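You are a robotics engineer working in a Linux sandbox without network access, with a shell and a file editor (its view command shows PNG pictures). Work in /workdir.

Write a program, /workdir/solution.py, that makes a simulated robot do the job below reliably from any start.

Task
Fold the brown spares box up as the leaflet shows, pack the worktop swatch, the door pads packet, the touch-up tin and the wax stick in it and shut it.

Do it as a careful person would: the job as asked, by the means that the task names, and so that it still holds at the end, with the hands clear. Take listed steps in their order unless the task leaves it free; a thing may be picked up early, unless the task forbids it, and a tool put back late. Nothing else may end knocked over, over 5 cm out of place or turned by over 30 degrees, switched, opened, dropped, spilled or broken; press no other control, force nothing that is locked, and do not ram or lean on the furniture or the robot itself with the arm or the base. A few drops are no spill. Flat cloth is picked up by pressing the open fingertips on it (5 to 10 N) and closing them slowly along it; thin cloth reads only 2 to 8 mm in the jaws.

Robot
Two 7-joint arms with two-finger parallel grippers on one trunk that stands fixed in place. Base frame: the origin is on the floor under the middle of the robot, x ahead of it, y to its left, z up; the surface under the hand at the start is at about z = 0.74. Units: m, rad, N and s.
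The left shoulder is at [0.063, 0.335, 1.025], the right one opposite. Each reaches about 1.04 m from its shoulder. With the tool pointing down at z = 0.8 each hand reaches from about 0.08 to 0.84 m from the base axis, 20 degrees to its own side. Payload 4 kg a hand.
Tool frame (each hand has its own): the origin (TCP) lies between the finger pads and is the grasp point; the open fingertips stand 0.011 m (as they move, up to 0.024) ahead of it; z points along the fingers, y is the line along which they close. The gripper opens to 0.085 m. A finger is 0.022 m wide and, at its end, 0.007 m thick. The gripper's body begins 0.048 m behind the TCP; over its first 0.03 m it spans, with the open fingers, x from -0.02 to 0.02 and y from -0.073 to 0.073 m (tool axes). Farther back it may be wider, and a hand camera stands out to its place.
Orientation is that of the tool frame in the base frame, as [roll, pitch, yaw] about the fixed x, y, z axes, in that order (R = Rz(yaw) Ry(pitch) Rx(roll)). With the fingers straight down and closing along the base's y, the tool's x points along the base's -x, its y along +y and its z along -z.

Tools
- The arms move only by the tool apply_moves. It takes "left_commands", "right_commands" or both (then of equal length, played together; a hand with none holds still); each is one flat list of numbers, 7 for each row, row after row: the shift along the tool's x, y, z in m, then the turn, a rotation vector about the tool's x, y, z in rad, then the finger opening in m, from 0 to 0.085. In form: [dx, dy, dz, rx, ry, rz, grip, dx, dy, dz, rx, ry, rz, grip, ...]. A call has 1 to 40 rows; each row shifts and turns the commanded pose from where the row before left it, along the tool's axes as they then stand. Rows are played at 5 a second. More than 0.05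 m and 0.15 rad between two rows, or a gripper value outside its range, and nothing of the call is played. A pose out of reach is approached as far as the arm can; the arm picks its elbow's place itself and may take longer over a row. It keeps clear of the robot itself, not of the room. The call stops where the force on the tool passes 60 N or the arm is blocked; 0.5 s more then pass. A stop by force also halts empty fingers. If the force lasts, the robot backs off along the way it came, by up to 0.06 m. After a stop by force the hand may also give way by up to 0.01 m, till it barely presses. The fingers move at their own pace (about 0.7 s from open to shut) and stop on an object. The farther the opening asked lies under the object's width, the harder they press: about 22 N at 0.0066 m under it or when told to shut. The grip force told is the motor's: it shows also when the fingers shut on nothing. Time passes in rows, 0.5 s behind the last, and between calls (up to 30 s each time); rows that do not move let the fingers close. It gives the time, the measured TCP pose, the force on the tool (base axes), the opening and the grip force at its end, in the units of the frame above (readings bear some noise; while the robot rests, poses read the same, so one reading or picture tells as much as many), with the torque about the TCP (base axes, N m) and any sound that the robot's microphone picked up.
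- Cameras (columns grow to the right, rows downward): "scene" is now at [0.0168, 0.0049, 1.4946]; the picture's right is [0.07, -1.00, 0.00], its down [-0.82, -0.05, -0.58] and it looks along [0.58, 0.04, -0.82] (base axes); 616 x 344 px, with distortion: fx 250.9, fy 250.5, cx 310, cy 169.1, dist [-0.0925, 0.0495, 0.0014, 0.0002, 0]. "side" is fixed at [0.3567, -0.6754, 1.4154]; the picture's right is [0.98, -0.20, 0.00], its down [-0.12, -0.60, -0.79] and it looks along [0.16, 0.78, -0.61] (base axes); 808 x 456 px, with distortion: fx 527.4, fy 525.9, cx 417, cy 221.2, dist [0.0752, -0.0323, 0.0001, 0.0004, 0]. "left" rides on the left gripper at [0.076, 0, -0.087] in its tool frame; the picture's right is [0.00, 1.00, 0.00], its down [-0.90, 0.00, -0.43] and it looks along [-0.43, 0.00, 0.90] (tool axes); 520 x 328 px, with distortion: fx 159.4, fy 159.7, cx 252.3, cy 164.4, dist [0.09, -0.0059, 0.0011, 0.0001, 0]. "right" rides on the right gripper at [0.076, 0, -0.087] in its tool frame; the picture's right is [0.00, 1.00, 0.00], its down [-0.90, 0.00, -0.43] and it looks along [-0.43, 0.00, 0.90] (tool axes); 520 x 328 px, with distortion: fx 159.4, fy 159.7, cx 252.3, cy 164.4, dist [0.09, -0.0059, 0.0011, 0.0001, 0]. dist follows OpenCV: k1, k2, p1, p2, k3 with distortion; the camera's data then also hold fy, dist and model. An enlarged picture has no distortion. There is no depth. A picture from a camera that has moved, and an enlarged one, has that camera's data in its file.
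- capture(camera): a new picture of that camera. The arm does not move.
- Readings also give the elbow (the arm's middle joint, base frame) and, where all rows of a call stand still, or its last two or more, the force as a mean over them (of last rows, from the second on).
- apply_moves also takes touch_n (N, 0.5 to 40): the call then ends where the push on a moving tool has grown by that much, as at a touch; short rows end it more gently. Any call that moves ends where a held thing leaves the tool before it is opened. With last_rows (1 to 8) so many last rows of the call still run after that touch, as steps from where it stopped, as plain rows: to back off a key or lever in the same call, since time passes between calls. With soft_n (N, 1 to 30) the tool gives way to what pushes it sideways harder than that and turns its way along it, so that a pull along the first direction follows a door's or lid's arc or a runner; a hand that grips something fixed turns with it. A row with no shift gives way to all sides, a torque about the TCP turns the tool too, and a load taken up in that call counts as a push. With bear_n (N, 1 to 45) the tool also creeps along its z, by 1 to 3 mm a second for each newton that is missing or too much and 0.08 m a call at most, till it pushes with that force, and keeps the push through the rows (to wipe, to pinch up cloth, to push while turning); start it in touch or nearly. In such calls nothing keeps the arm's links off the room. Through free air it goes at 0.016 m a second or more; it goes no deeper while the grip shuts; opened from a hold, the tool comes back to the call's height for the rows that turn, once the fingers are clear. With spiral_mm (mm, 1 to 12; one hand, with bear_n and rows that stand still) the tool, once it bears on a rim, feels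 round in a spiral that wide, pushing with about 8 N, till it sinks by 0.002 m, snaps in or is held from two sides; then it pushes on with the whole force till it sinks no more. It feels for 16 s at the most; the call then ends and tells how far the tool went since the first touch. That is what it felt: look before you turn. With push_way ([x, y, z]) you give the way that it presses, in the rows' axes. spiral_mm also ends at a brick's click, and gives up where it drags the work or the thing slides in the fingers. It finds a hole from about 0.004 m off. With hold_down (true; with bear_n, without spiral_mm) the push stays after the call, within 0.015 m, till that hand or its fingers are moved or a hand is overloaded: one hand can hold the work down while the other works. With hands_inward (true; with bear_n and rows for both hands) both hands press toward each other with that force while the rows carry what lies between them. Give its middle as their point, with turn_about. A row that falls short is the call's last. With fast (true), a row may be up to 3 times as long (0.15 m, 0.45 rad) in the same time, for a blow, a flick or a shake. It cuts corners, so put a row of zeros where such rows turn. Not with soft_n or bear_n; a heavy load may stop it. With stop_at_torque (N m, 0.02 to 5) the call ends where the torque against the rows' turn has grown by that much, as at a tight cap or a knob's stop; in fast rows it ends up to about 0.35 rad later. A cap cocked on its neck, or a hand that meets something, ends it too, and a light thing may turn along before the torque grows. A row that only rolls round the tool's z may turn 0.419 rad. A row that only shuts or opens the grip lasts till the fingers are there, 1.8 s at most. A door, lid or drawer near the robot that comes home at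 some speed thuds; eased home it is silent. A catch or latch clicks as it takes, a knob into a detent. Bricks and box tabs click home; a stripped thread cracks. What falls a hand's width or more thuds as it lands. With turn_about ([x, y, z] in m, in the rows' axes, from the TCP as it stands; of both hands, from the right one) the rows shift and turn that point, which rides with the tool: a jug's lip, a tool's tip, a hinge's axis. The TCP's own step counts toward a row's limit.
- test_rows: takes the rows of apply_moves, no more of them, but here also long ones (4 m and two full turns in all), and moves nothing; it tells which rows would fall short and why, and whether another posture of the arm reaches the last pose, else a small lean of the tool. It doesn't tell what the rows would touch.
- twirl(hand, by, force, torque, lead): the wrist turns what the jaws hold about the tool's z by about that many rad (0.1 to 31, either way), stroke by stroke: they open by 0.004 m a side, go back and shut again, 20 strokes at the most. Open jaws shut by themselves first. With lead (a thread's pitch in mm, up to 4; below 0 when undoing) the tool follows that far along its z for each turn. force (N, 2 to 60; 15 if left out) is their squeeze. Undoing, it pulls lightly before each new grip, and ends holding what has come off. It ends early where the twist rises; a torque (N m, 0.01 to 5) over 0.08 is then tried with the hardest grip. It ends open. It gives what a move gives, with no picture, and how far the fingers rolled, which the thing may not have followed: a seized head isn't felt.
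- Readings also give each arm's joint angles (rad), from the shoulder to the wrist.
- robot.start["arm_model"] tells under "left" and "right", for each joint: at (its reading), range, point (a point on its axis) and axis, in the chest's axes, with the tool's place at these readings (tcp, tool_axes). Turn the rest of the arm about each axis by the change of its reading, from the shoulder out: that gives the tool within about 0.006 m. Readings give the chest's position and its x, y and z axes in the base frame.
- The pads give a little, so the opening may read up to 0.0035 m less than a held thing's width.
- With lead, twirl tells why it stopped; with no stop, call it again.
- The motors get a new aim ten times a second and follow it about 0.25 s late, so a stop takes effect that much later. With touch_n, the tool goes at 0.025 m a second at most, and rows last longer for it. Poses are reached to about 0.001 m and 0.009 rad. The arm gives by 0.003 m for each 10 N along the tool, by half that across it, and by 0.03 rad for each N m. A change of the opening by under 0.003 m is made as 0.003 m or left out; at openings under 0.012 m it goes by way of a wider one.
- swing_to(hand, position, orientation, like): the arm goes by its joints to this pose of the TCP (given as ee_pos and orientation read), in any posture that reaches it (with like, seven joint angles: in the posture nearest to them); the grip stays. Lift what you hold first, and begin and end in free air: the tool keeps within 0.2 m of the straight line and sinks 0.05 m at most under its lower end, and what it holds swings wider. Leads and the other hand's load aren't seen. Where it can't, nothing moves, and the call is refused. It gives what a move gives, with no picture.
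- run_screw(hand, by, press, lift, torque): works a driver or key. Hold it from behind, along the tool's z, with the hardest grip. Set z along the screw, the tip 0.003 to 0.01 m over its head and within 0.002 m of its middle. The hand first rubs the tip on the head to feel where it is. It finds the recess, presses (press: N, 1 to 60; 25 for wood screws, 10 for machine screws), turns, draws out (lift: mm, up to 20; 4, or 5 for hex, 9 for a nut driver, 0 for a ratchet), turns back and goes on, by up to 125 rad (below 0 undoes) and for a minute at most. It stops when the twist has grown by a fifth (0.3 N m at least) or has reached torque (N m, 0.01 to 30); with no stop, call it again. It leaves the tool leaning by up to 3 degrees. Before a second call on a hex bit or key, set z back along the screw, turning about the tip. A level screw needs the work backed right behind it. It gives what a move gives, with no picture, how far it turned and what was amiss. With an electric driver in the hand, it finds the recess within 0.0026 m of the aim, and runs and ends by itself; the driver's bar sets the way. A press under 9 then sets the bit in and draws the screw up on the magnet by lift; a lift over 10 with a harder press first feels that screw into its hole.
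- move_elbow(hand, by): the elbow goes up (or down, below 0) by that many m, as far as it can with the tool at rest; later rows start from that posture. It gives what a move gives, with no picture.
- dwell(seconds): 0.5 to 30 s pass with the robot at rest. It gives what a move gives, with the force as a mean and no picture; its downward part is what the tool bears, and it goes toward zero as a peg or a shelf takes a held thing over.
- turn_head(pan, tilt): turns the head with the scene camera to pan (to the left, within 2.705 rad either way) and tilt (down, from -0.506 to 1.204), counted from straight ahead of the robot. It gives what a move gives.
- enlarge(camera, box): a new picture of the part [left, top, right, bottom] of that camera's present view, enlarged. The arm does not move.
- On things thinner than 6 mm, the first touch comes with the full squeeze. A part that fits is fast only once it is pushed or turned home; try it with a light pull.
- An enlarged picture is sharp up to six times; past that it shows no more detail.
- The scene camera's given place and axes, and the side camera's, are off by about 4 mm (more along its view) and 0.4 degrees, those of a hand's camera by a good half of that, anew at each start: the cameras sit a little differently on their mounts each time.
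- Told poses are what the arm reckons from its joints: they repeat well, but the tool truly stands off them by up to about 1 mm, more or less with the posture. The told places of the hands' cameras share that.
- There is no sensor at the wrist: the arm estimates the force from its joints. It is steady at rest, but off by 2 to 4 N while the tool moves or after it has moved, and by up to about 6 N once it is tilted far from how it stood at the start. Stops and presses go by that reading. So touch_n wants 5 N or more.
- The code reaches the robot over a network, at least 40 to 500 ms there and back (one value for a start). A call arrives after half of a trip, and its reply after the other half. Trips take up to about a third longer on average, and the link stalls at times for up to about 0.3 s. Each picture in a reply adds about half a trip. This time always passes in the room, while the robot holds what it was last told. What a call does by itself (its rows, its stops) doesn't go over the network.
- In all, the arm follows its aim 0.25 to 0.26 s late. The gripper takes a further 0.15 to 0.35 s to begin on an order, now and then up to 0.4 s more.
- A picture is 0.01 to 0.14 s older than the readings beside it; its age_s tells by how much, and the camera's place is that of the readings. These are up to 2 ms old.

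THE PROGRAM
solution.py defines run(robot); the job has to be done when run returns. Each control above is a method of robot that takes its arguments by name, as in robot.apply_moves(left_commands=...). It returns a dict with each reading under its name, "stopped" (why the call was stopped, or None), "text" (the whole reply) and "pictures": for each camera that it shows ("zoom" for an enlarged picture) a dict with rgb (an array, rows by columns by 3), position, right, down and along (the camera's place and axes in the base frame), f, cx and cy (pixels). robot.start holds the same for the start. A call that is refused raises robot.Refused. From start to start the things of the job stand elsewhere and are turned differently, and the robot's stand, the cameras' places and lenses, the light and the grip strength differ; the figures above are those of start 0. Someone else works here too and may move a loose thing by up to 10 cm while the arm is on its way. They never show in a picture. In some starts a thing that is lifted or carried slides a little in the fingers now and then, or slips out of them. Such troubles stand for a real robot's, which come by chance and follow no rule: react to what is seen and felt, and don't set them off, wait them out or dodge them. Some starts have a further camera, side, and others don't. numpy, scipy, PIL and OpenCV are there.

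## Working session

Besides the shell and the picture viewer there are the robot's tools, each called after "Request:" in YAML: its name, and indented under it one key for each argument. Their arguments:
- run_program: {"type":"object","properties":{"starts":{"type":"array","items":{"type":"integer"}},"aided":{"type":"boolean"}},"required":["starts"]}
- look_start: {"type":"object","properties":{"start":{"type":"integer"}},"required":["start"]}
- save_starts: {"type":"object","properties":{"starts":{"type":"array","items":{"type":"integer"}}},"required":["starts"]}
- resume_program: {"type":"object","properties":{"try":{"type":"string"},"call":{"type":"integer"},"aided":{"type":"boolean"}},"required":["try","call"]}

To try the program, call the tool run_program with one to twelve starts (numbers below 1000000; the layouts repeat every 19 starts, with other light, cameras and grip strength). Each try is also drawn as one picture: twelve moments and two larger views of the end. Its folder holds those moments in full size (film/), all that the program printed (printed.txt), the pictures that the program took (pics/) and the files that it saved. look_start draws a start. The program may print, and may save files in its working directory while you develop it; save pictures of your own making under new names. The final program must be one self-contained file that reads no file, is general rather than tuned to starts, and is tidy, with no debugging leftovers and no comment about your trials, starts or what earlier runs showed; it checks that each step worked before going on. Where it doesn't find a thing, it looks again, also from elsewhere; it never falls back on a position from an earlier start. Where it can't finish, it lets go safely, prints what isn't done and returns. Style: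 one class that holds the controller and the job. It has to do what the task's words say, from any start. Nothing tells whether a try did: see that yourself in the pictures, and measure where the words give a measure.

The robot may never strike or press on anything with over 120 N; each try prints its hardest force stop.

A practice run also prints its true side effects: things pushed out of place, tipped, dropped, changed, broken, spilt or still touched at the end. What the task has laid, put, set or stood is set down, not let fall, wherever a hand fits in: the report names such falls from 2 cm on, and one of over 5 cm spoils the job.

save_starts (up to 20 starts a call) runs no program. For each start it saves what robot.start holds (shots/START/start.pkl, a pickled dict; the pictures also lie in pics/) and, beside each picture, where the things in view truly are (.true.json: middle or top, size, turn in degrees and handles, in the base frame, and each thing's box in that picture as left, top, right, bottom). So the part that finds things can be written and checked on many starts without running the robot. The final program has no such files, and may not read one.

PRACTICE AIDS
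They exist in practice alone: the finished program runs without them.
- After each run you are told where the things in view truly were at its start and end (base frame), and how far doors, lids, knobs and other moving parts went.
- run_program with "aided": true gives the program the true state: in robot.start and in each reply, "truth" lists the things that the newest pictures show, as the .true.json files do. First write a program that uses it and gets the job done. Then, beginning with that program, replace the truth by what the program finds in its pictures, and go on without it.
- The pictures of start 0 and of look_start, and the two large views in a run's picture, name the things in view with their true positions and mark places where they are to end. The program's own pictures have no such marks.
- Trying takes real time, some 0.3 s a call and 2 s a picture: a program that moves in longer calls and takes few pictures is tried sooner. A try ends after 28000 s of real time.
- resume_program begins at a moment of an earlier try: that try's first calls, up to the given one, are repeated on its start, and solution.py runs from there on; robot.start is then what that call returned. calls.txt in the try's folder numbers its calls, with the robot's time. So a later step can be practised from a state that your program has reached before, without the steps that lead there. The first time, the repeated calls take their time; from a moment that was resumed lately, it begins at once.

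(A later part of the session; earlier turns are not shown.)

```bash
cd /workdir; cat src/a_head* src/b_motion*
```

```text
"""Folds the spares box, packs the four spares in it and shuts it.

Lengths are in mm, angles in degrees and forces in N. Heights count from the table top.
The world is mirrored where need be, so that the blank's lid always lies toward +y: the
hand on that side is LID, the other is FRONT. The box frame has its origin under the
middle of the box's floor and its y toward the lid.
"""
import re
from collections import namedtuple
from contextlib import suppress
from functools import partial
from itertools import product

import cv2
import numpy as np
from scipy.ndimage import distance_transform_edt
from scipy.optimize import least_squares
from scipy.spatial.transform import Rotation

LID, FRONT, HEAD = 1, -1, 0
HANDS = (LID, FRONT)
TABLE_HEIGHT = 740.0
SHOULDER = np.array([63.0, 335.0, 285.0])
WRIST_REACH, WRIST_TO_TCP = 705, 310
WORLD = (0.0, 0.0, 0.0)
OVER_EDGE = 110  # from the table's edge to the box's middle: the near side and wing stand over the edge
WORK_ROOM = [(-200, -255, 0), (200, -255, 0), (200, 395, 0), (-200, 395, 0)]
CARRY, OVER_WALL = 32, 66
TIPPED = 30  # an item that stands higher than this does not lie flat
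TRIES = 5
MOST_GIVE = 32
CARD = 3.0
FINGER_HALF = 11
PAD_GIVE = 1.5
SQUEEZE = 3  # how far under an item's width the jaws are sent; more dents the packet
BITE, HOLD = 24, 40
SIDES = {1: "far", -1: "near"}
ENDS = {LID: "back", FRONT: "front"}
CARD_WARMTH, TABLE_WARMTH = 0.55, 0.25
BLUR = 1.5  # hides the print on the labels

# A waypoint of one hand; what is None stays as it is. turn is (azimuth of the hand's
# camera, lean toward +x, lean toward +y); force is what the tool is to push with there.
Pose = namedtuple("Pose", "tcp turn grip force", defaults=(None, None, None, None))

# A picture without distortion, with its camera's name, place, axes and lens.
View = namedtuple("View", "camera rgb origin axes focus centre")

# A step of the job: meant holds the angles at which it is to leave its creases.
Step = namedtuple("Step", "what act done meant at_station", defaults=((), False))

# What a hand carries: its width in the jaws, and the hand's poses from the grasp on.
Load = namedtuple("Load", "name hand width trail")

# How to take an item: the hand's turn, the width taken, the opening before, and the room lacking.
Grasp = namedtuple("Grasp", "turn width opening crowding")

# Colours are multiples of the table's. A label is (length, width, shift across). A berth is
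# the item's frame in the box; packed in this order, each leaves room for the next one's fingers.
Item = namedtuple("Item", "name length width height colour label berth round frame", defaults=(False, None))
TABLE, BROWN, PRINT = (1.0, 1.0, 1.0), (1.2, 0.85, 0.58), (1.85, 1.55, 1.3)
NO_LABEL = (0, 0, 0)
ITEMS = {item.name: item for item in (
    Item("door pads packet", 65, 45, 20, (0.8, 1.1, 0.65), (58, 28, 4.5), (28, 35, 90)),
    Item("touch-up tin", 50, 50, 26, (0.66, 0.7, 0.8), (35, 17, 0), (-34, 38, -26), round=True),
    Item("worktop swatch", 70, 45, 20, (2.1, 1.75, 1.45), NO_LABEL, (-28, -29, 90)),
    Item("wax stick", 75, 20, 18, (1.75, 1.05, 0.65), (44, 20, 0), (38, -29, 0)))}


class Setback(Exception):
    """A step did not work as meant."""


def cos(angle):
    return np.cos(np.radians(angle))


def sin(angle):
    return np.sin(np.radians(angle))


def heading(angle):
    return np.array([cos(angle), sin(angle)])


def bearing(vector):
    return np.degrees(np.arctan2(vector[1], vector[0]))


def wrap(angle):
    return (angle + 180) % 360 - 180


def rotation(vector):
    return cv2.Rodrigues(np.radians(np.asarray(vector, float)))[0]


def spin(angle):
    return rotation((0, 0, angle))


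def to_world(frame, points):
    return np.asarray(points, float) @ spin(frame[2]).T + (frame[0], frame[1], 0)


def to_frame(frame, points):
    return (np.asarray(points, float) - (frame[0], frame[1], 0)) @ spin(frame[2])


def tool_axes(turn):
    return rotation((-turn[2], turn[1], 0)) @ spin(turn[0]) @ np.diag([1.0, -1.0, -1.0])


def finger_length(grip):
    """How far the fingertips stand ahead of the TCP; the jaws swing on 57 mm links."""
    return 11 + (np.sqrt(57.15 ** 2 - (grip / 2 - 5) ** 2) - 43.1) * 13 / 13.85


def tip(point, turn, grip=0, force=None, across=0):
    """The waypoint that puts the fingertips, or a point across from their middle, here."""
    offset = tool_axes(turn) @ (0, across, finger_length(grip))
    return Pose(np.asarray(point, float) - offset, turn, grip, force)


def within_reach(hand, tcp):
    out = (tcp - SHOULDER * (1, hand, 1)) * (1, 1, 0)
    return tcp - out * max(0, 1 - 600 / np.linalg.norm(out))


def band(*right_half):
    return [*right_half, *((-x, y) for x, y in right_half[::-1])]


def blank_panels():
    """Each panel's parent and its rim on the flat blank; the rim starts and ends on its crease."""
    panels = {"floor": (None, band((91.6, -86.6), (91.6, 86.6))),
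              "front": ("floor", band((91.5, -86.6), (91.5, -141.6))),
              "top": ("front", band((89, -141.6), (89, -148.3))),
              "inner": ("top", band((89, -148.3), (86.1, -201.2), (68, -201.2), (66, -204.2), (34, -204.2),
                                    (32, -201.2))),
              "back": ("floor", band((91.5, 86.6), (91.5, 141.7))),
              "lid": ("back", band((87, 141.7), (87, 304.7))),
              "flap": ("lid", band((82.8, 304.7), (71, 352)))}
    for side, name in SIDES.items():
        panels[f"{name} side"] = ("floor", np.multiply(
            [(91.6, -84.5), (146.7, -84.5), (146.7, 84.5), (91.6, 84.5)], (side, 1)))
        panels[f"{name} wing"] = ("lid", np.multiply(
            [(87, 147), (97, 150.3), (106, 156.6), (117, 169), (127, 184), (134.5, 201), (134.5, 280), (87, 299)],
            (side, 1)))
        for end, end_name in ENDS.items():
            panels[f"{name} {end_name} ear"] = (f"{name} side", np.multiply(
                [(93.5, 83.3), (93.5, 143), (135, 143), (145, 123), (145, 83.3)], (side, end)))
    return {name: (parent, np.insert(np.array(rim, float), 2, CARD / 2, axis=1))
            for name, (parent, rim) in panels.items()}


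PANELS = blank_panels()


def fold_up(folds):
    """Each panel's rim and its normal in the box frame, with the creases at these angles."""
    placed, shape = {None: (np.eye(3), np.zeros(3))}, {}
    for name, (parent, rim) in PANELS.items():
        crease, out = rim[0] - rim[-1], rim[1] - rim[0]
        crease *= np.sign(crease[0] * out[1] - crease[1] * out[0]) / np.linalg.norm(crease)
        bend, (axes, origin) = rotation(crease * folds.get(name, 0)), placed[parent]
        axes, origin = placed[name] = axes @ bend, origin + axes @ (rim[0] - bend @ rim[0])
        shape[name] = (rim @ axes.T + origin, axes[:, 2])
    return shape


def project(view, points):
    rays = (points - view.origin) @ view.axes.T
    return rays[..., :2] / np.maximum(rays[..., 2:], 1) * view.focus + view.centre


def sample(image, pixels):
    return cv2.remap(image, pixels.astype(np.float32), None, cv2.INTER_LINEAR, borderValue=(np.nan,) * 3)


def warmth(rgb):
    return np.log(rgb[..., 0] / rgb[..., 2])


def table_colour(picture):
    """The mean colour of the bluest part of a picture."""
    bright = picture[picture.max(2) > 50] + 10.0
    return bright[np.argsort(warmth(bright))[len(bright) // 50:len(bright) // 7]].mean(0)


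def evidence(rgb):
    """1 on card, -1 on the table and 0 on anything else; colours count from the table's."""
    lit, warm = rgb.mean(-1) > 0.55, warmth(rgb)
    return lit * ((warm > CARD_WARMTH) * 1.0 - (warm < TABLE_WARMTH))


def corrected(view, error):
    """The view with its camera shifted and turned by so much, in the camera's axes."""
    return view._replace(origin=view.origin + error[:3] @ view.axes, axes=rotation(error[3:]) @ view.axes)


def silhouette(polygons, size):
    mask = np.zeros(size[:2], np.uint8)
    for polygon in polygons:
        cv2.fillPoly(mask, [np.round(np.clip(polygon, -9999, 9999) * 16).astype(np.int32)], 1, shift=4)
    return mask


def rim_marks(rim):
    """Weights of a rim's corners that give points along its cut edges, and each edge's way."""
    points, ways, corners = [], [], np.eye(len(rim))
    for index, length in enumerate(np.linalg.norm(np.diff(rim, axis=0), axis=1)):
        way = corners[index + 1] - corners[index]
        for part in np.linspace(0, 1, int(length / 5) + 2)[1:-1]:
            points.append(corners[index] + way * part)
            ways.append(way / length)
    return np.array(points), np.array(ways)


MARKS = {name: rim_marks(rim) for name, (_, rim) in PANELS.items()}


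def rims(frame, folds):
    """For points along all rims: the point, its rim's way, half the card's thickness, the panel's middle."""
    marks = []
    for name, (rim, normal) in fold_up(folds).items():
        points, ways = (weights @ rim for weights in MARKS[name])
        marks.append(np.stack(np.broadcast_arrays(points, ways, normal * CARD / 2, rim.mean(0) - points)))
    marks = np.concatenate(marks, axis=1) @ spin(frame[2]).T
    marks[0] += (frame[0], frame[1], 0)
    return marks


def find_outline(view, frame, folds, reach):
    """Finds the card's outline within reach of the model's. Gives which rim points were
    found, the outward way at each, and how far along that way the outline lies."""
    points, ways, _, inward = rims(frame, folds)
    pixels = project(view, points)
    out = (project(view, points + ways) - pixels)[:, ::-1] * (1, -1)
    out *= -np.sign((out * (project(view, points + inward) - pixels)).sum(1, keepdims=True))
    out /= np.linalg.norm(out, axis=1, keepdims=True) + 1e-9
    mask = silhouette([project(view, to_world(frame, rim)) for rim, _ in fold_up(folds).values()], view.rgb.shape)
    free = sample(mask.astype(np.float32), pixels[:, None] + out[:, None] * [[2.5], [5], [8]]).sum(1) == 0
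    span = int(2 * reach * view.focus / np.linalg.norm(points.mean(0) - view.origin)) + 10
    steps = np.arange(-span, span + 1) / 2
    colours = np.nan_to_num(sample(view.rgb, pixels[:, None] + out[:, None] * steps[:, None]), nan=0.01)
    warm, lit = warmth(colours), colours.mean(2) > 0.5
    drop = (warm[:, 6:-10] - warm[:, 10:-6]) * (1 - 0.5 * (steps[8:-8] / steps[-1]) ** 2)
    drop *= lit[:, :-16] & lit[:, 16:] & (warm[:, :-16] > CARD_WARMTH) & (warm[:, :-16] - warm[:, 16:] > 0.3)
    found = np.flatnonzero(free & (drop.max(1) > 0.06))
    start = drop[found].argmax(1)
    window = np.take_along_axis(warm[found], start[:, None] + np.arange(17), axis=1)
    share = np.clip((window - window[:, -1:]) / (window[:, :1] - window[:, -1:]), 0, 1)
    return found, out[found], (pixels * out).sum(1)[found] + steps[start] + share.sum(1) / 2 - 0.25


def outline_misses(view, marks, outline):
    """By how many pixels the model's rims miss the outline that was found."""
    found, out, target = outline
    points, thickness = marks[0, found], marks[2, found]
    faces = [(project(view, points + sign * thickness) * out).sum(1) for sign in (1, -1)]
    return np.maximum(*faces) - target


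def grid(centre, half_size, step, z):
    """Points of a level plane; rows run along x and columns along y."""
    x, y = (middle + step * np.arange(-(half // step), half // step + 1) for middle, half in zip(centre, half_size))
    return np.stack(np.broadcast_arrays(x[:, None], y[None], z), -1).astype(float)


def plan(views, points):
    """The colours that the views show at these points."""
    colours = np.full(points.shape, np.nan, np.float32)
    for view in views:
        colours = np.where(np.isnan(colours), sample(view.rgb, project(view, points)), colours)
    return np.nan_to_num(colours, nan=0.3)


def best_match(image, template, method, mask=None):
    """The best score of a template in an image, and the pixel under the template's middle."""
    scores = cv2.matchTemplate(image.astype(np.float32), template.astype(np.float32), method, mask=mask)
    scores[~np.isfinite(scores)] = 0
    corner = np.unravel_index(scores.argmax(), scores.shape)
    return scores[corner], tuple(np.add(corner, np.array(template.shape[:2]) // 2))


def search_box(views, folds, guess, half_size, yaws, step=4):
    """The rough frame of the box, from its silhouette as the head sees it on the table."""
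    eye, points = views[0].origin, grid(guess, np.add(half_size, 400), step, 0)
    seen, middle, best = evidence(plan(views, points)), 400 // step, (-np.inf, None)
    for yaw in yaws:
        corners = [to_world((*guess[:2], yaw), rim) for rim, _ in fold_up(folds).values()]
        shadows = [eye + (rim - eye) * eye[2] / (eye[2] - rim[:, 2:]) for rim in corners]
        mask = silhouette([(rim[:, :2] - guess[:2])[:, ::-1] / step + middle for rim in shadows], (2 * middle + 1,) * 2)
        score, pixel = best_match(seen, 2.0 * mask - cv2.dilate(mask, np.ones((9, 9))), cv2.TM_CCORR)
        if score > best[0]:
            best = score, np.array([*points[pixel][:2], yaw])
    return best[1]


def features(rgb):
    red, green, blue = np.moveaxis(np.log(rgb), -1, 0)
    return np.stack([(red + green + blue) / 3, red - blue, 2 * green - red - blue], -1)


def edginess(rgb):
    """From 0 to 1, how sharply brightness or warmth changes at each pixel."""
    tones = features(rgb)[..., :2]
    slope = np.sqrt((cv2.Sobel(tones, -1, 1, 0) ** 2 + cv2.Sobel(tones, -1, 0, 1) ** 2).sum(-1)) / 8
    return cv2.GaussianBlur(np.minimum(slope / 0.06, 1), (0, 0), 1.5)


def search_folds(views, frame, folds, creases):
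    """Turns these creases in turn till the model's rims lie on the views' edges. Gives how well they do."""
    def score(trial):
        points = rims(frame, trial)[0]
        return sum(np.nan_to_num(sample(image, project(view, points)[None]), nan=0.3).mean()
                   for view, image in zip(views, edges))

    edges = [edginess(view.rgb) for view in views]
    for name in [*creases] * min(2, len(creases)):
        angles = [folds.get(name, 0), *range(-30 if "ear" in name else 0, 112, 4)]
        folds = max(({**folds, name: angle} for angle in angles), key=score)
    return score(folds), folds


def postures(item):
    """The ways in which an item may lie after a fall: as before, turned over, on its edge or on
    its end. On its edge the tin may have its side's label on top."""
    plain = item._replace(label=NO_LABEL)
    on_edge = plain._replace(width=item.height, height=item.width, round=False)
    if item.round:
        return item, plain, on_edge, on_edge._replace(label=(item.length, 0.8 * item.height, 0))
    return item, plain, on_edge, on_edge._replace(length=item.width, height=item.length)


def gap_to(item, points):
    """How far these points lie outside the item's outline."""
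    x, y, _ = np.moveaxis(to_frame(item.frame, points), -1, 0)
    if item.round:
        return np.hypot(x, y) - item.width / 2
    return np.maximum(abs(x) - item.length / 2, abs(y) - item.width / 2)


def likeness(item, yaw, slant, step, ground):
    """How an item looks on a plan at its top's height, where its foot is seen shifted by slant,
    and the mask of it with a little ground round it. The tin's side, half labelled, is left out;
    of a tipped item only the top is drawn."""
    points = grid((0, 0), (60, 60), step, 0)
    colours, mask = np.ones(points.shape) * ground, np.zeros(points.shape[:2], np.float32)
    for depth in np.linspace(1, 0, 8) if item.height < TIPPED else [0]:
        layer = item._replace(frame=(*depth * slant, yaw))
        outside, (x, y, _) = gap_to(layer, points), np.moveaxis(to_frame(layer.frame, points), -1, 0)
        off_label = np.maximum(abs(x) - item.label[0] / 2, abs(y - item.label[2]) - item.label[1] / 2)
        for distance, colour in ((outside, item.colour), (off_label, PRINT))[:1 + any(item.label)]:
            share = np.clip(0.5 - distance / step, 0, 1)[..., None]
            colours += share * (np.multiply(colour, 0.6 if depth else 1) - colours)
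        mask[outside < 7] = 1
    if item.round:
        mask[(outside > -1) & (points[..., :2] @ slant > 0)] = 0
    return cv2.GaussianBlur(features(colours), (0, 0), np.hypot(0.7, BLUR / step)), mask


def match_item(item, views, centre, half_size, yaws, step, foot, ground, others):
    """The likeness, from 0 to 1, and the frame of the item's best match round this centre."""
    top, eye = foot + item.height, views[0].origin
    points = grid(centre, np.add(half_size, 60), step, top)
    colours = plan(views, points)
    for other in others:
        colours[gap_to(other, points) < 3] = ground
    seen = cv2.GaussianBlur(features(colours), (0, 0), BLUR / step)
    slant = (eye[:2] - centre[:2]) * (top - foot) / (eye[2] - foot)
    best = (-np.inf, None)
    for yaw in yaws:
        template, mask = likeness(item, yaw, slant, step, ground)
        score, pixel = best_match(seen, template, cv2.TM_CCOEFF_NORMED, mask)
        if score > best[0]:
            best = score, np.array([*points[pixel][:2], yaw])
    return best


def sighting(item, views, centre, half_size, others, foot=0, ground=TABLE):
    """The likeness of the item's best match round this centre, and the item as it lies there."""
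    ends = np.array([[0], [180]] if item.label[2] else [[0]])
    yaws = (ends + np.arange(0, 180, 15)).ravel()
    _, frame = match_item(item, views, np.asarray(centre), half_size, yaws, 3, foot, ground, others)
    yaws = (ends + frame[2] + np.arange(-10, 11, 2)).ravel()
    score, frame = match_item(item, views, frame, (10, 10), yaws, 0.8, foot, ground, others)
    return score, item._replace(frame=frame)


def likeliest(sightings, least=0.73):
    """The item of the best of these sightings, or None where none is good enough."""
    return max([(least, None), *sightings], key=lambda seen: seen[0])[1]


def block(frame, half_size, height=0):
    """The corners of an upright block."""
    return to_world(frame, [(x * half_size[0], y * half_size[1], z)
                            for x in (-1, 1) for y in (-1, 1) for z in (0, height)])


def wall_point(front, inner, out):
    """(y, z) on the inner wall's outer face, this far out from its crease. The front wall is
    raised by front; inner is the bend of the two creases above it together."""
    def along(angle):
        return heading(180 - angle)

    top, wall = front + np.clip(inner - 12, inner / 2, 90), front + inner
    return (-86.6, 1.5) + 55 * along(front) + 6.7 * along(top) + out * along(wall) + 1.5 * along(wall - 90)


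class BoxPacker:
    def __init__(self, robot):
        self.robot = robot
        self.reply = robot.start
        self.flip = 1
        self.box = WORLD
        self.clicks = 0
        self.aim = {}
        self.lenses = {}
        self.errors = {}
        self.station = WORLD
        self.folds = {}
        self.items = dict(ITEMS)
        self.packed = {}
        self.load = None
        self.latched = False
        self.seated = False
        self.read_aims()

    # ---------------------------------------------------------------- arms

    def arm(self, hand):
        return "left" if hand * self.flip > 0 else "right"

    def mirror(self):
        return np.diag([1.0, self.flip, 1.0])

    def from_base(self, position):
        return self.mirror() @ position * 1000 - (0, 0, TABLE_HEIGHT)

    def reading(self, hand, name):
        return np.array(self.reply[f"{self.arm(hand)}_{name}"])

    def tcp(self, hand, frame=None):
        return to_frame(frame or self.box, self.from_base(self.reading(hand, "ee_pos")))

    def axes(self, hand):
        told = Rotation.from_euler("xyz", self.reading(hand, "orientation")).as_matrix()
        return self.mirror() @ told @ self.mirror()

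    def push(self, hand):
        """The force with which the tool pushes, in the box's axes."""
        return -self.mirror() @ self.reading(hand, "ft_force") @ spin(self.box[2])

    def opening(self, hand):
        return 1000 * float(self.reading(hand, "width"))

    def joints(self, hand):
        return np.degrees(self.reading(hand, "joint angles"))

    def measured(self, hand):
        """The hand's pose as read; the wrist's joints tell how far round it has turned."""
        axes, tcp = self.axes(hand), self.tcp(hand, WORLD)
        lean = np.degrees(np.arccos(np.clip(-axes[2, 2], -1, 1))) * heading(bearing(-axes[:, 2]))
        azimuth = bearing(rotation((lean[1], -lean[0], 0)) @ axes[:, 0])
        forearm = bearing(tcp - self.from_base(self.reading(hand, "elbow")))
        wound = forearm - hand * (self.joints(hand)[4] + self.joints(hand)[6])
        grip = self.aim[hand].grip if hand in self.aim else min(85, self.opening(hand))
        return Pose(tcp, np.array([wound + wrap(azimuth - wound), *lean]), grip)

    def read_aims(self, hands=HANDS):
        for hand in hands:
            self.aim[hand] = self.measured(hand)

    def sag(self, hand, tcp):
        """The arm's compliance at this place, in mm for each N."""
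        out, up = (tcp - SHOULDER * (1, hand, 1)) * (0.001, 0.001, 0), np.array([0, 0, 1.0])
        return np.diag([0.72, 0.72, 1.2 * np.linalg.norm(out)]) + 0.45 * (np.outer(out, up) + np.outer(up, out))

    def resolve(self, hand, pose, before, frame):
        """A waypoint as a full pose in the world, aimed past its place by what the arm gives."""
        tcp = before.tcp if pose.tcp is None else to_world(frame, pose.tcp)
        if pose.force is not None:
            give = self.sag(hand, tcp) @ spin(frame[2]) @ pose.force
            tcp = tcp + give * MOST_GIVE / max(MOST_GIVE, np.linalg.norm(give))
        turn = before.turn
        if pose.turn is not None:
            turn = np.array([pose.turn[0] + frame[2], *spin(frame[2])[:2, :2] @ pose.turn[1:]])
        return Pose(tcp, turn, before.grip if pose.grip is None else pose.grip)

    def rows(self, start, poses):
        """The robot's rows that lead from start through these poses."""
        rows, tcp, axes = [], start.tcp, tool_axes(start.turn)
        for pose in poses:
            target = tool_axes(pose.turn)
            turn = Rotation.from_matrix(self.mirror() @ axes.T @ target @ self.mirror()).as_rotvec()
            rows += [*self.mirror() @ axes.T @ (pose.tcp - tcp) / 1000, *turn, pose.grip / 1000]
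            tcp, axes = pose.tcp, target
        return [float(number) for number in rows]

    def go(self, ways, step=40, frame=None, **options):
        """Moves the hands together, each through its list of waypoints in the box frame."""
        last = {hand: self.aim[hand] for hand in ways}
        paths = {hand: [] for hand in ways}
        for index in range(max(map(len, ways.values()))):
            goals = {hand: self.resolve(hand, way[index], last[hand], frame or self.box)
                     if index < len(way) else last[hand] for hand, way in ways.items()}
            count = 1
            for hand, goal in goals.items():
                turn = goal.turn - last[hand].turn
                count = max(count, np.linalg.norm(goal.tcp - last[hand].tcp) / step,
                            (abs(turn[0]) + np.linalg.norm(turn[1:])) / 7.5)
            for hand, goal in goals.items():
                tcp, turn = last[hand][:2]
                paths[hand] += [Pose(tcp + (goal.tcp - tcp) * part, turn + (goal.turn - turn) * part, goal.grip)
                                for part in np.linspace(0, 1, int(np.ceil(count)) + 1)[1:]]
            last = goals
        return self.play(paths, step, **options)

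    def play(self, paths, step, lenient=False, **options):
        """Plays close-set poses. Tells whether a touch ended them; other stops are setbacks."""
        while next(iter(paths.values())):
            commands = {f"{self.arm(hand)}_commands": self.rows(self.aim[hand], path[:40])
                        for hand, path in paths.items()}
            stop = self.hear(self.robot.apply_moves(**commands, **options))
            if stop:
                idle = {hand: [self.aim[hand]] for hand in HANDS if hand not in paths}
                self.read_aims()
                if "held thing left" in stop and not self.load:
                    row = int(re.search(r"row (\d+)", self.reply["text"]).group(1))
                    rest = {hand: path[min(max(1, row - 1), len(path) - 1):] for hand, path in paths.items()}
                    return self.go({**rest, **idle}, step, WORLD, lenient=lenient, **options)
                if "touch_n" not in options or "held thing left" in stop:
                    raise Setback(f"the move was stopped: {stop}")
                if idle:
                    self.go(idle, 5, WORLD)
                return True
            if "out of reach" in self.reply["text"]:
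                self.read_aims(paths)
                if lenient:
                    return False
                raise Setback("a pose was out of reach")
            for hand, path in paths.items():
                self.aim[hand] = path[:40][-1]
            paths = {hand: path[40:] for hand, path in paths.items()}
        return False

    def hear(self, reply):
        self.reply = reply
        self.clicks += sum(line.count("click") for line in reply["text"].splitlines() if "heard" in line)
        return reply["stopped"]

    def settle(self, *hands):
        """Takes out what the sum of the rows has drifted; for hands in free air."""
        goals = {hand: [self.aim[hand]] for hand in hands}
        self.read_aims(hands)
        self.go(goals, frame=WORLD)

    def bear_down(self, hand, force, grip, rows=8):
        """Presses straight down with this force while the jaws go to this opening, and stays pressing."""
        down = self.mirror() @ self.axes(hand).T @ (0, 0, -1)
        commands = {f"{self.arm(hand)}_commands": [0, 0, 0, 0, 0, 0, grip / 1000] * rows}
        if self.hear(self.robot.apply_moves(**commands, bear_n=force, push_way=down.tolist())):
            self.read_aims()
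        pressing = self.measured(hand)._replace(grip=grip, force=(0, 0, min(0, self.push(hand)[2])))
        self.aim[hand] = self.resolve(hand, pressing, pressing, WORLD)

    def swing(self, hand, tcp, azimuth=0):
        """Brings the raised hand to this place with the elbow up and the wrist unwound."""
        inward = -hand * bearing(tcp - SHOULDER * (1, hand, 1))
        axes = self.mirror() @ tool_axes((azimuth, 0, 0)) @ self.mirror()
        posture = np.radians([inward, 25, 0, 90, 0, 65, -hand * azimuth - inward])
        try:
            self.hear(self.robot.swing_to(
                hand=self.arm(hand), position=(self.mirror() @ (tcp + (0, 0, TABLE_HEIGHT)) / 1000).tolist(),
                orientation=Rotation.from_matrix(axes).as_euler("xyz").tolist(), like=posture.tolist()))
            self.read_aims([hand])
        except self.robot.Refused:
            self.go({hand: [Pose(tcp, (azimuth, 0, 0))]}, frame=WORLD)

    def rise(self, hands, z):
        """Takes the push off these hands and lifts them straight up, as far as they reach."""
        self.go({hand: [self.measured(hand)] for hand in hands}, 8, WORLD, lenient=True)
        self.go({hand: [Pose(np.maximum(self.aim[hand].tcp, (-np.inf, -np.inf, z)))] for hand in hands}, 25, WORLD,
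                lenient=True)

    def stand_back(self, x, y, azimuth=0):
        """Takes each hand up and out to its own side, open."""
        self.rise(HANDS, 150)
        places = {hand: np.array([x, y[0] + hand * y[1], 235.0]) for hand in HANDS}
        self.go({hand: [Pose(place, (hand * azimuth, 0, 0), 85)] for hand, place in places.items()}, 40, WORLD,
                lenient=True)
        self.read_aims()
        for hand, place in places.items():
            if self.joints(hand)[5] < 0 or abs(self.aim[hand].turn[0] - hand * azimuth) > 20:
                self.swing(hand, place, hand * azimuth)
```

```bash
cd /workdir; cat src/c_cam* src/d_items*
```

```text
    # ---------------------------------------------------------------- cameras

    def camera_pose(self, picture):
        axes = np.array([picture["right"], picture["down"], picture["along"]]) @ self.mirror()
        return self.from_base(picture["position"]), axes

    def set_up_cameras(self):
        """Turns the head to the table; notes each camera's lens, its tint and where it rides."""
        self.hear(self.robot.turn_head(pan=0.0, tilt=0.94))
        for name in ("scene", "left", "right"):
            picture = self.robot.capture(camera=name)["pictures"][name]
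            self.lenses[name] = {**picture, "table": table_colour(picture["rgb"])}
            self.errors[name] = np.zeros(6)
        for hand in HANDS:
            origin, axes = self.camera_pose(self.lenses[self.arm(hand)])
            tool = self.axes(hand) @ self.mirror()
            self.lenses[self.arm(hand)]["ride"] = ((origin - self.tcp(hand, WORLD)) @ tool, axes @ tool)

    def shoot(self, hand, points):
        """An enlarged view of these points from a hand's camera, or from the head's."""
        name = "scene" if hand == HEAD else self.arm(hand)
        lens = self.lenses[name]
        origin, axes = self.camera_pose(lens)
        if hand != HEAD:
            tool = self.axes(hand) @ self.mirror()
            origin, axes = self.tcp(hand, WORLD) + tool @ lens["ride"][0], lens["ride"][1] @ tool.T
        pixels = project(View(name, None, origin, axes, lens["f"], (lens["cx"], lens["cy"])), points)
        size = np.array(lens["rgb"].shape[1::-1])
        low, high = np.clip(pixels.min(0), 0, size - 40), np.clip(pixels.max(0), 40, size)
        picture = self.robot.enlarge(camera=name, box=[int(edge) for edge in (*low, *high)])["pictures"]["zoom"]
        rgb = (cv2.GaussianBlur(picture["rgb"].astype(np.float32), (0, 0), 0.7) + 10) / lens["table"]
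        centre = picture["cx"], picture["cy"]
        view = View(name, rgb.astype(np.float32), *self.camera_pose(picture), picture["f"], centre)
        return corrected(view, self.errors[name])

    def survey(self):
        """The head's views of the whole table, with the hands out of the way."""
        self.stand_back(400, (0, 500))
        return [self.shoot(HEAD, block((620, y, 0), (320, 350))) for y in (350, -350)]

    def table_edge(self):
        """Where the table begins, as the hands see it from their places for the survey."""
        edges = []
        for hand in HANDS:
            points = grid((420, hand * 400), (160, 80), 2, 0)
            colours = plan([self.shoot(hand, points[::20, ::20].reshape(-1, 3))], points)
            table = (warmth(colours) < 0.15) & (colours.mean(2) > 0.55)
            runs = cv2.erode(table.astype(np.uint8), np.ones((15, 1)), anchor=(0, 0), borderValue=0)
            edges += list(points[runs.argmax(0), 0, 0][runs.any(0)])
        if not edges:
            raise Setback("the table's edge was not found")
        return np.median(edges)

    def box_views(self, azimuth=0):
        """Views of the box from the head and from both hands, which wait over its ends."""
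        middle = to_world(self.box, (0, 60, 0))
        self.stand_back(min(middle[0], 560) - 30 * cos(azimuth), (middle[1], 250 - 50 * sin(azimuth)), azimuth)
        points = block((*middle[:2], self.box[2]), (200, 330), 70)
        return [self.shoot(camera, points) for camera in (HEAD, *HANDS)]

    def fit_box(self, views, frame, folds, creases=(), cameras=()):
        """Fits the box's frame, the angles of these creases and the errors of these cameras to
        the outline in the views. Gives them and the length of outline that agrees, in points."""
        def unpack(values):
            errors = dict(zip(cameras, values[3 + len(creases):].reshape(-1, 6)))
            seen = [corrected(view, errors[view.camera]) if view.camera in errors else view for view in views]
            return values[:3], {**folds, **dict(zip(creases, values[3:]))}, errors, seen

        def misses(values):
            frame, angles, _, seen = unpack(values)
            marks = rims(frame, angles)
            pixels = [outline_misses(view, marks, outline) for view, outline in zip(seen, outlines)]
            return np.concatenate([*pixels, (values - guess) / spread])

        guess = values = np.array([*frame, *(folds.get(name, 0) for name in creases), *[0] * 6 * len(cameras)], float)
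        spread = np.array([30, 30, 10, *[2] * len(creases), *[2, 2, 3, 0.2, 0.2, 0.2] * len(cameras)])
        for reach in (5, 2.5) if creases else (12, 5, 2.5):
            frame, angles, _, seen = unpack(values)
            outlines = [find_outline(view, frame, angles, reach) for view in seen]
            fit = least_squares(misses, values, loss="soft_l1", f_scale=reach / 5, x_scale="jac", max_nfev=15)
            values = fit.x
        return *unpack(values)[:3], np.sum(abs(fit.fun[:-len(values)]) < 1.2)

    def explain(self, views, meant):
        """The frame and folds that best explain the views: the box may have moved, and the creases
        may or may not have gone to the angles that they were meant to."""
        guesses = []
        for folds in [{**self.folds, **meant}, self.folds][:1 + bool(meant)]:
            frames = [self.fit_box(views, self.box, folds)[0]]
            rough = search_box(views[:1], folds, self.box, (160, 220), self.box[2] + np.arange(-32, 33, 4))
            if np.linalg.norm(rough - frames[0]) > 8:
                frames.append(self.fit_box(views, rough, folds)[0])
            guesses += [(*search_folds(views, frame, folds, meant), frame) for frame in frames]
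        _, folds, frame = max(guesses, key=lambda guess: guess[0])
        frame, folds, _, agreeing = self.fit_box(views, frame, folds, list(meant))
        return frame, folds, agreeing

    def locate_box(self, meant=()):
        """Finds the box anew, and the angles of the creases that were meant to be bent."""
        for azimuth in (0, 90):
            frame, folds, agreeing = self.explain(self.box_views(azimuth), dict(meant))
            if agreeing > 80:
                self.box, self.folds = frame, folds
                return
        raise Setback("the box was not found")

    def calibrate(self):
        """Learns how the cameras truly sit from views of the flat blank with the hands turned two ways."""
        self.errors = {name: np.zeros(6) for name in self.errors}
        views = self.box_views(90)[1:] + self.box_views(0)
        self.box, _, self.errors, _ = self.fit_box(views, self.box, {}, cameras=list(self.errors))

    def find_items(self, views):
        """Finds the items that are not packed yet; the hands search for those that the head misses."""
        for name, item in self.items.items():
            seen = item.height < TIPPED and likeliest([sighting(item, views, (640, 0), (300, 660), self.others(name))])
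            self.items[name] = seen or self.search_by_hand(name)

    def others(self, name):
        return [item for item in {**self.packed, **self.items}.values() if item.name != name and item.frame is not None]

    def in_box(self, frame):
        return self.latched and (abs(to_frame(self.box, (*frame[:2], 0))) < 80).all()

    def sightings_in_box(self, item, view):
        """Where the item may lie in the box, on the floor or on another item."""
        sightings = (sighting(item, [view], self.box[:2], (75, 75), self.others(item.name), foot, BROWN)
                     for foot in (CARD, CARD + 20))
        return [(score, seen) for score, seen in sightings if self.in_box(seen.frame)]

    def look_closely(self, name, hand):
        """Finds a flat item anew from just above it, since it may have been moved."""
        item = self.items[name]
        foot, ground = (CARD, BROWN) if self.in_box(item.frame) else (0, TABLE)
        view = self.shoot(hand, block(item.frame, (140, 140)))
        seen = likeliest([sighting(item, [view], item.frame[:2], (110, 110), self.others(name), foot, ground)], 0.68)
        if not seen:
            raise Setback(f"the {name} is not where it was")
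        if item.round:
            seen.frame[2] = item.frame[2]
        self.items[name] = seen

    def search_by_hand(self, name):
        """Looks for the item, lying any way up: where it was last, at the box, then all over the table."""
        spots = [frame[:2] for frame in (self.items[name].frame, self.box) if frame is not None]
        for x, y in (*spots, *product((500, 720), (420, 150, -150, -420))):
            hand = self.hand_for((x, y))
            aside = self.aim[hand]
            self.go({hand: [Pose(within_reach(hand, np.array([x - 40, y, 220])))]}, frame=WORLD)
            view, sightings = self.shoot(hand, block((x, y, 0), (190, 190))), []
            self.go({hand: [aside]}, frame=WORLD)
            for item in postures(ITEMS[name]):
                sightings.append(sighting(item, [view], (x, y), (140, 140), self.others(name)))
                if self.latched and np.hypot(x - self.box[0], y - self.box[1]) < 150:
                    sightings += self.sightings_in_box(item, view)
            if seen := likeliest(sightings, 0.68):
                return seen
        raise Setback(f"the {name} was not found")

    # ---------------------------------------------------------------- items

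    def hand_for(self, place):
        return LID if place[1] > self.station[1] + 30 and not self.in_box(place) else FRONT

    def crowding(self, item, azimuth, opening):
        """By how much other items lack room for the fingers, and the box's walls for the knuckles."""
        fingers, knuckles = (block((*item.frame[:2], azimuth), (FINGER_HALF, opening / 2 + out)) for out in (12, 31))
        gaps = [gap_to(other, fingers).min() for other in self.others(item.name)]
        x, y, _ = to_frame(self.box, knuckles).T
        if self.in_box(item.frame):
            gaps.append(np.minimum(90 - abs(x), 78 - abs(y)).min())
        elif self.latched:
            gaps.append(np.maximum(abs(x) - 93, abs(y - 110) - 198).min())
        return sum(max(0, 3 - gap) for gap in gaps)

    def choose_grasp(self, item):
        """Upright and across the item's width if it can be; a tipped item is taken by its ends."""
        place, grasps = item.frame[:2], []
        shoulder = SHOULDER * (1, self.hand_for(place), 1)
        outward = bearing(place - shoulder[:2])
        ways = (90, 270) if item.height > TIPPED else range(0, 360, 30 if item.round else 90)
        for across, spare, lean in product(ways, (26, 10), (0, 10, 20, 30, 38)):
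            swivel, width = wrap(item.frame[2] + across - outward), item.length if across % 180 else item.width
            turn, opening = (outward + swivel, *-lean * heading(outward + swivel)), min(85, width + spare)
            wrist = (*place, 90) - WRIST_TO_TCP * tool_axes(turn)[:, 2]
            if abs(swivel) <= 95 and np.linalg.norm(wrist - shoulder) < WRIST_REACH:
                crowding = self.crowding(item, turn[0], opening)
                cost = lean + 25 * (width > item.width) + 4 * crowding + abs(swivel) / 20 - spare / 4
                grasps.append((cost, Grasp(turn, width, opening, crowding)))
        if not grasps:
            raise Setback(f"the {item.name} is out of reach")
        return min(grasps)[1]

    def pick(self, name):
        """Takes the item, after a look from just above it, and lifts it clear of the others."""
        hand, inside = self.hand_for(self.items[name].frame), self.in_box(self.items[name].frame)
        foot = CARD if inside else 0
        for attempt in range(TRIES):
            item = self.items[name]
            place, (turn, width, opening, _) = item.frame[:2], self.choose_grasp(item)
            z = foot + max(4, item.height - 32) + FINGER_HALF * sin(np.hypot(*turn[1:]))
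            grasp = tip((*place, z), turn, width)._replace(grip=opening)
            hover = grasp._replace(tcp=grasp.tcp + (0, 0, 65))
            if attempt and np.linalg.norm(hover.tcp - self.aim[hand].tcp) < 12:
                break
            if not attempt:
                self.go({hand: [hover._replace(tcp=within_reach(hand, hover.tcp + (0, 0, 130)))]}, frame=WORLD)
            self.go({hand: [hover]}, frame=WORLD)
            self.settle(hand)
            if item.height < TIPPED:
                self.look_closely(name, hand)
        self.go({hand: [hover, grasp._replace(tcp=grasp.tcp + (0, 0, 55 if inside else 35))]}, 20, WORLD)
        if self.go({hand: [grasp]}, 10, WORLD, touch_n=10):
            raise Setback(f"the fingers met something beside the {name}")
        self.go({hand: [Pose(grip=width + 4), Pose(grip=width - SQUEEZE)]})
        self.load = Load(name, hand, width, [self.aim[hand]])
        if not self.holding() or self.opening(hand) > width + 3:
            self.load = None
            raise Setback(f"the grasp missed the {name}")
        self.carry([Pose(grasp.tcp + (0, 0, OVER_WALL if inside else CARRY))], WORLD)
        return hand, grasp.tcp[2] - foot

    def holding(self):
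        return self.load and self.reading(self.load.hand, "grip_force") > 2

    def carry(self, poses, frame=None):
        self.go({self.load.hand: poses}, 30, frame)
        if not self.holding():
            raise Setback(f"the {self.load.name} slipped out")
        self.load.trail.append(self.aim[self.load.hand])

    def set_down(self, z, slack):
        """Lowers the load till it bears, at about this height of the TCP, lets go of it and rises."""
        name, hand, width, _ = self.load
        self.go({hand: [Pose((*self.aim[hand].tcp[:2], z - 1))]}, 10, WORLD, touch_n=8)
        if self.tcp(hand)[2] > z + slack:
            raise Setback(f"the {name} met something on its way down")
        self.load = None
        self.go({hand: [Pose(grip=min(85, width + 6))] * 2})
        self.rise([hand], 110)

    def room(self, points):
        """How far each point of a grid lies from the blank, its way to the station and the hands' room there."""
        step, outlines = points[1, 0, 0] - points[0, 0, 0], [to_world(self.station, WORK_ROOM)]
        for frame in np.linspace(self.box, self.station, 9):
            outlines += [to_world(frame, rim) for rim, _ in fold_up(self.folds).values()]
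        mask = silhouette([(outline - points[0, 0])[:, 1::-1] / step for outline in outlines], points.shape)
        return distance_transform_edt(1 - mask) * step

    def park(self, name, views):
        """Moves the item to the nearest free place on the table that is in easy reach.
        A tipped one is set down aslant, so that it lies flat again."""
        hand, points = self.hand_for(self.items[name].frame), grid((620, 0), (320, 660), 5, 0)
        colours = plan(views, points)
        table = (abs(warmth(colours)) < 0.2) & (abs(np.log(colours.mean(2))) < 0.5)
        table |= gap_to(self.items[name], points) < 25
        free = distance_transform_edt(np.pad(table, 1))[1:-1, 1:-1] * 5 > 45
        free &= self.room(points) > 60
        free &= (points[..., 0] > self.station[0] - OVER_EDGE + 55) & (abs(points[..., 1]) < 540)
        free &= np.linalg.norm(points - SHOULDER * (1, hand, 0), axis=2) < 650
        free &= hand * (points[..., 1] - self.station[1]) > 100
        for other in self.others(name):
            free &= gap_to(other, points) > 70
        if not free.any():
            raise Setback(f"there is no free place for the {name}")
        hand, z = self.pick(name)
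        item, azimuth = self.items[name], self.aim[hand].turn[0]
        shift = min(points[free] - (*item.frame[:2], 0), key=np.linalg.norm)
        self.carry([Pose(self.aim[hand].tcp + shift)], WORLD)
        if item.height > TIPPED:
            self.carry([Pose(turn=(azimuth, *-45 * heading(azimuth)))], WORLD)
            item, z = ITEMS[name]._replace(frame=item.frame), 0.75 * z
        self.set_down(z, 14)
        self.items[name] = item._replace(frame=item.frame + shift)

    def clear_the_way(self):
        """Parks the items that lie where the blank will slide or the hands will work."""
        points = grid((620, 0), (320, 660), 5, 0)
        room = self.room(points)
        for _ in range(2 * len(ITEMS)):
            views = self.survey()
            self.find_items(views)
            in_the_way = [name for name, item in self.items.items()
                          if room[gap_to(item, points) < 3].min(initial=np.inf) < 8 and not self.in_box(item.frame)]
            if not in_the_way:
                return
            self.park(in_the_way[0], views)
        raise Setback("the table could not be cleared")

    def pack(self, name):
        """Gets the item to lie flat where an upright hand can take it by its width, then stows it.
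        One that has slipped into the box and cannot be taken so is left where it lies."""
        for _ in range(TRIES):
            views = self.survey()
            self.find_items(views)
            item = self.items[name]
            grasp = self.choose_grasp(item)
            handy = not any(grasp.turn[1:]) and grasp.width == item.width
            if item.height < TIPPED and self.in_box(item.frame) and (grasp.crowding or not handy):
                self.packed[name] = self.items.pop(name)
                return
            if handy:
                self.stow(name)
                return
            self.park(name, views)

    def stow(self, name):
        """Carries the item low round the raised lid, lifts it over the wall and sets it in its berth."""
        hand, z = self.pick(name)
        item, (x, y, _) = self.items[name], self.tcp(hand)
        lane = [(max(x, 165), y), (165, 170), (140, 60)] if y > 130 else [(x * 0.3, -150)] if y < -150 else []
        for point in lane:
            self.carry([Pose((*point, z + CARRY), (0, 0, 0))])
        *berth, azimuth = item.berth
        turn = (hand * azimuth if azimuth == 90 else azimuth, 0, 0)
        self.carry([Pose((*self.tcp(hand)[:2], z + OVER_WALL)), Pose((*berth, z + OVER_WALL), turn),
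                    Pose((*berth, z + 42))])
        self.settle(hand)
        goal = to_world(self.box, (*berth, 0))
        view = self.shoot(hand, block(goal, (60, 60), 70))
        held = likeliest([sighting(item, [view], goal[:2], (20, 20), [], 42, BROWN)], 0.5)
        along = np.array([*heading(self.aim[hand].turn[0]), 0])
        slid = (held.frame - goal) @ along if held else 0
        if abs(slid) > 3:
            self.carry([Pose(self.aim[hand].tcp - along * (slid - np.copysign(2.5, slid)))], WORLD)
        self.set_down(z + CARD, 28)
        self.items[name] = item._replace(frame=goal)
        seen = likeliest(self.sightings_in_box(item, self.shoot(hand, block(self.box, (120, 120)))), 0.6)
        if not seen:
            raise Setback(f"the {name} was not seen in the box")
        self.packed[name] = seen
        del self.items[name]
```

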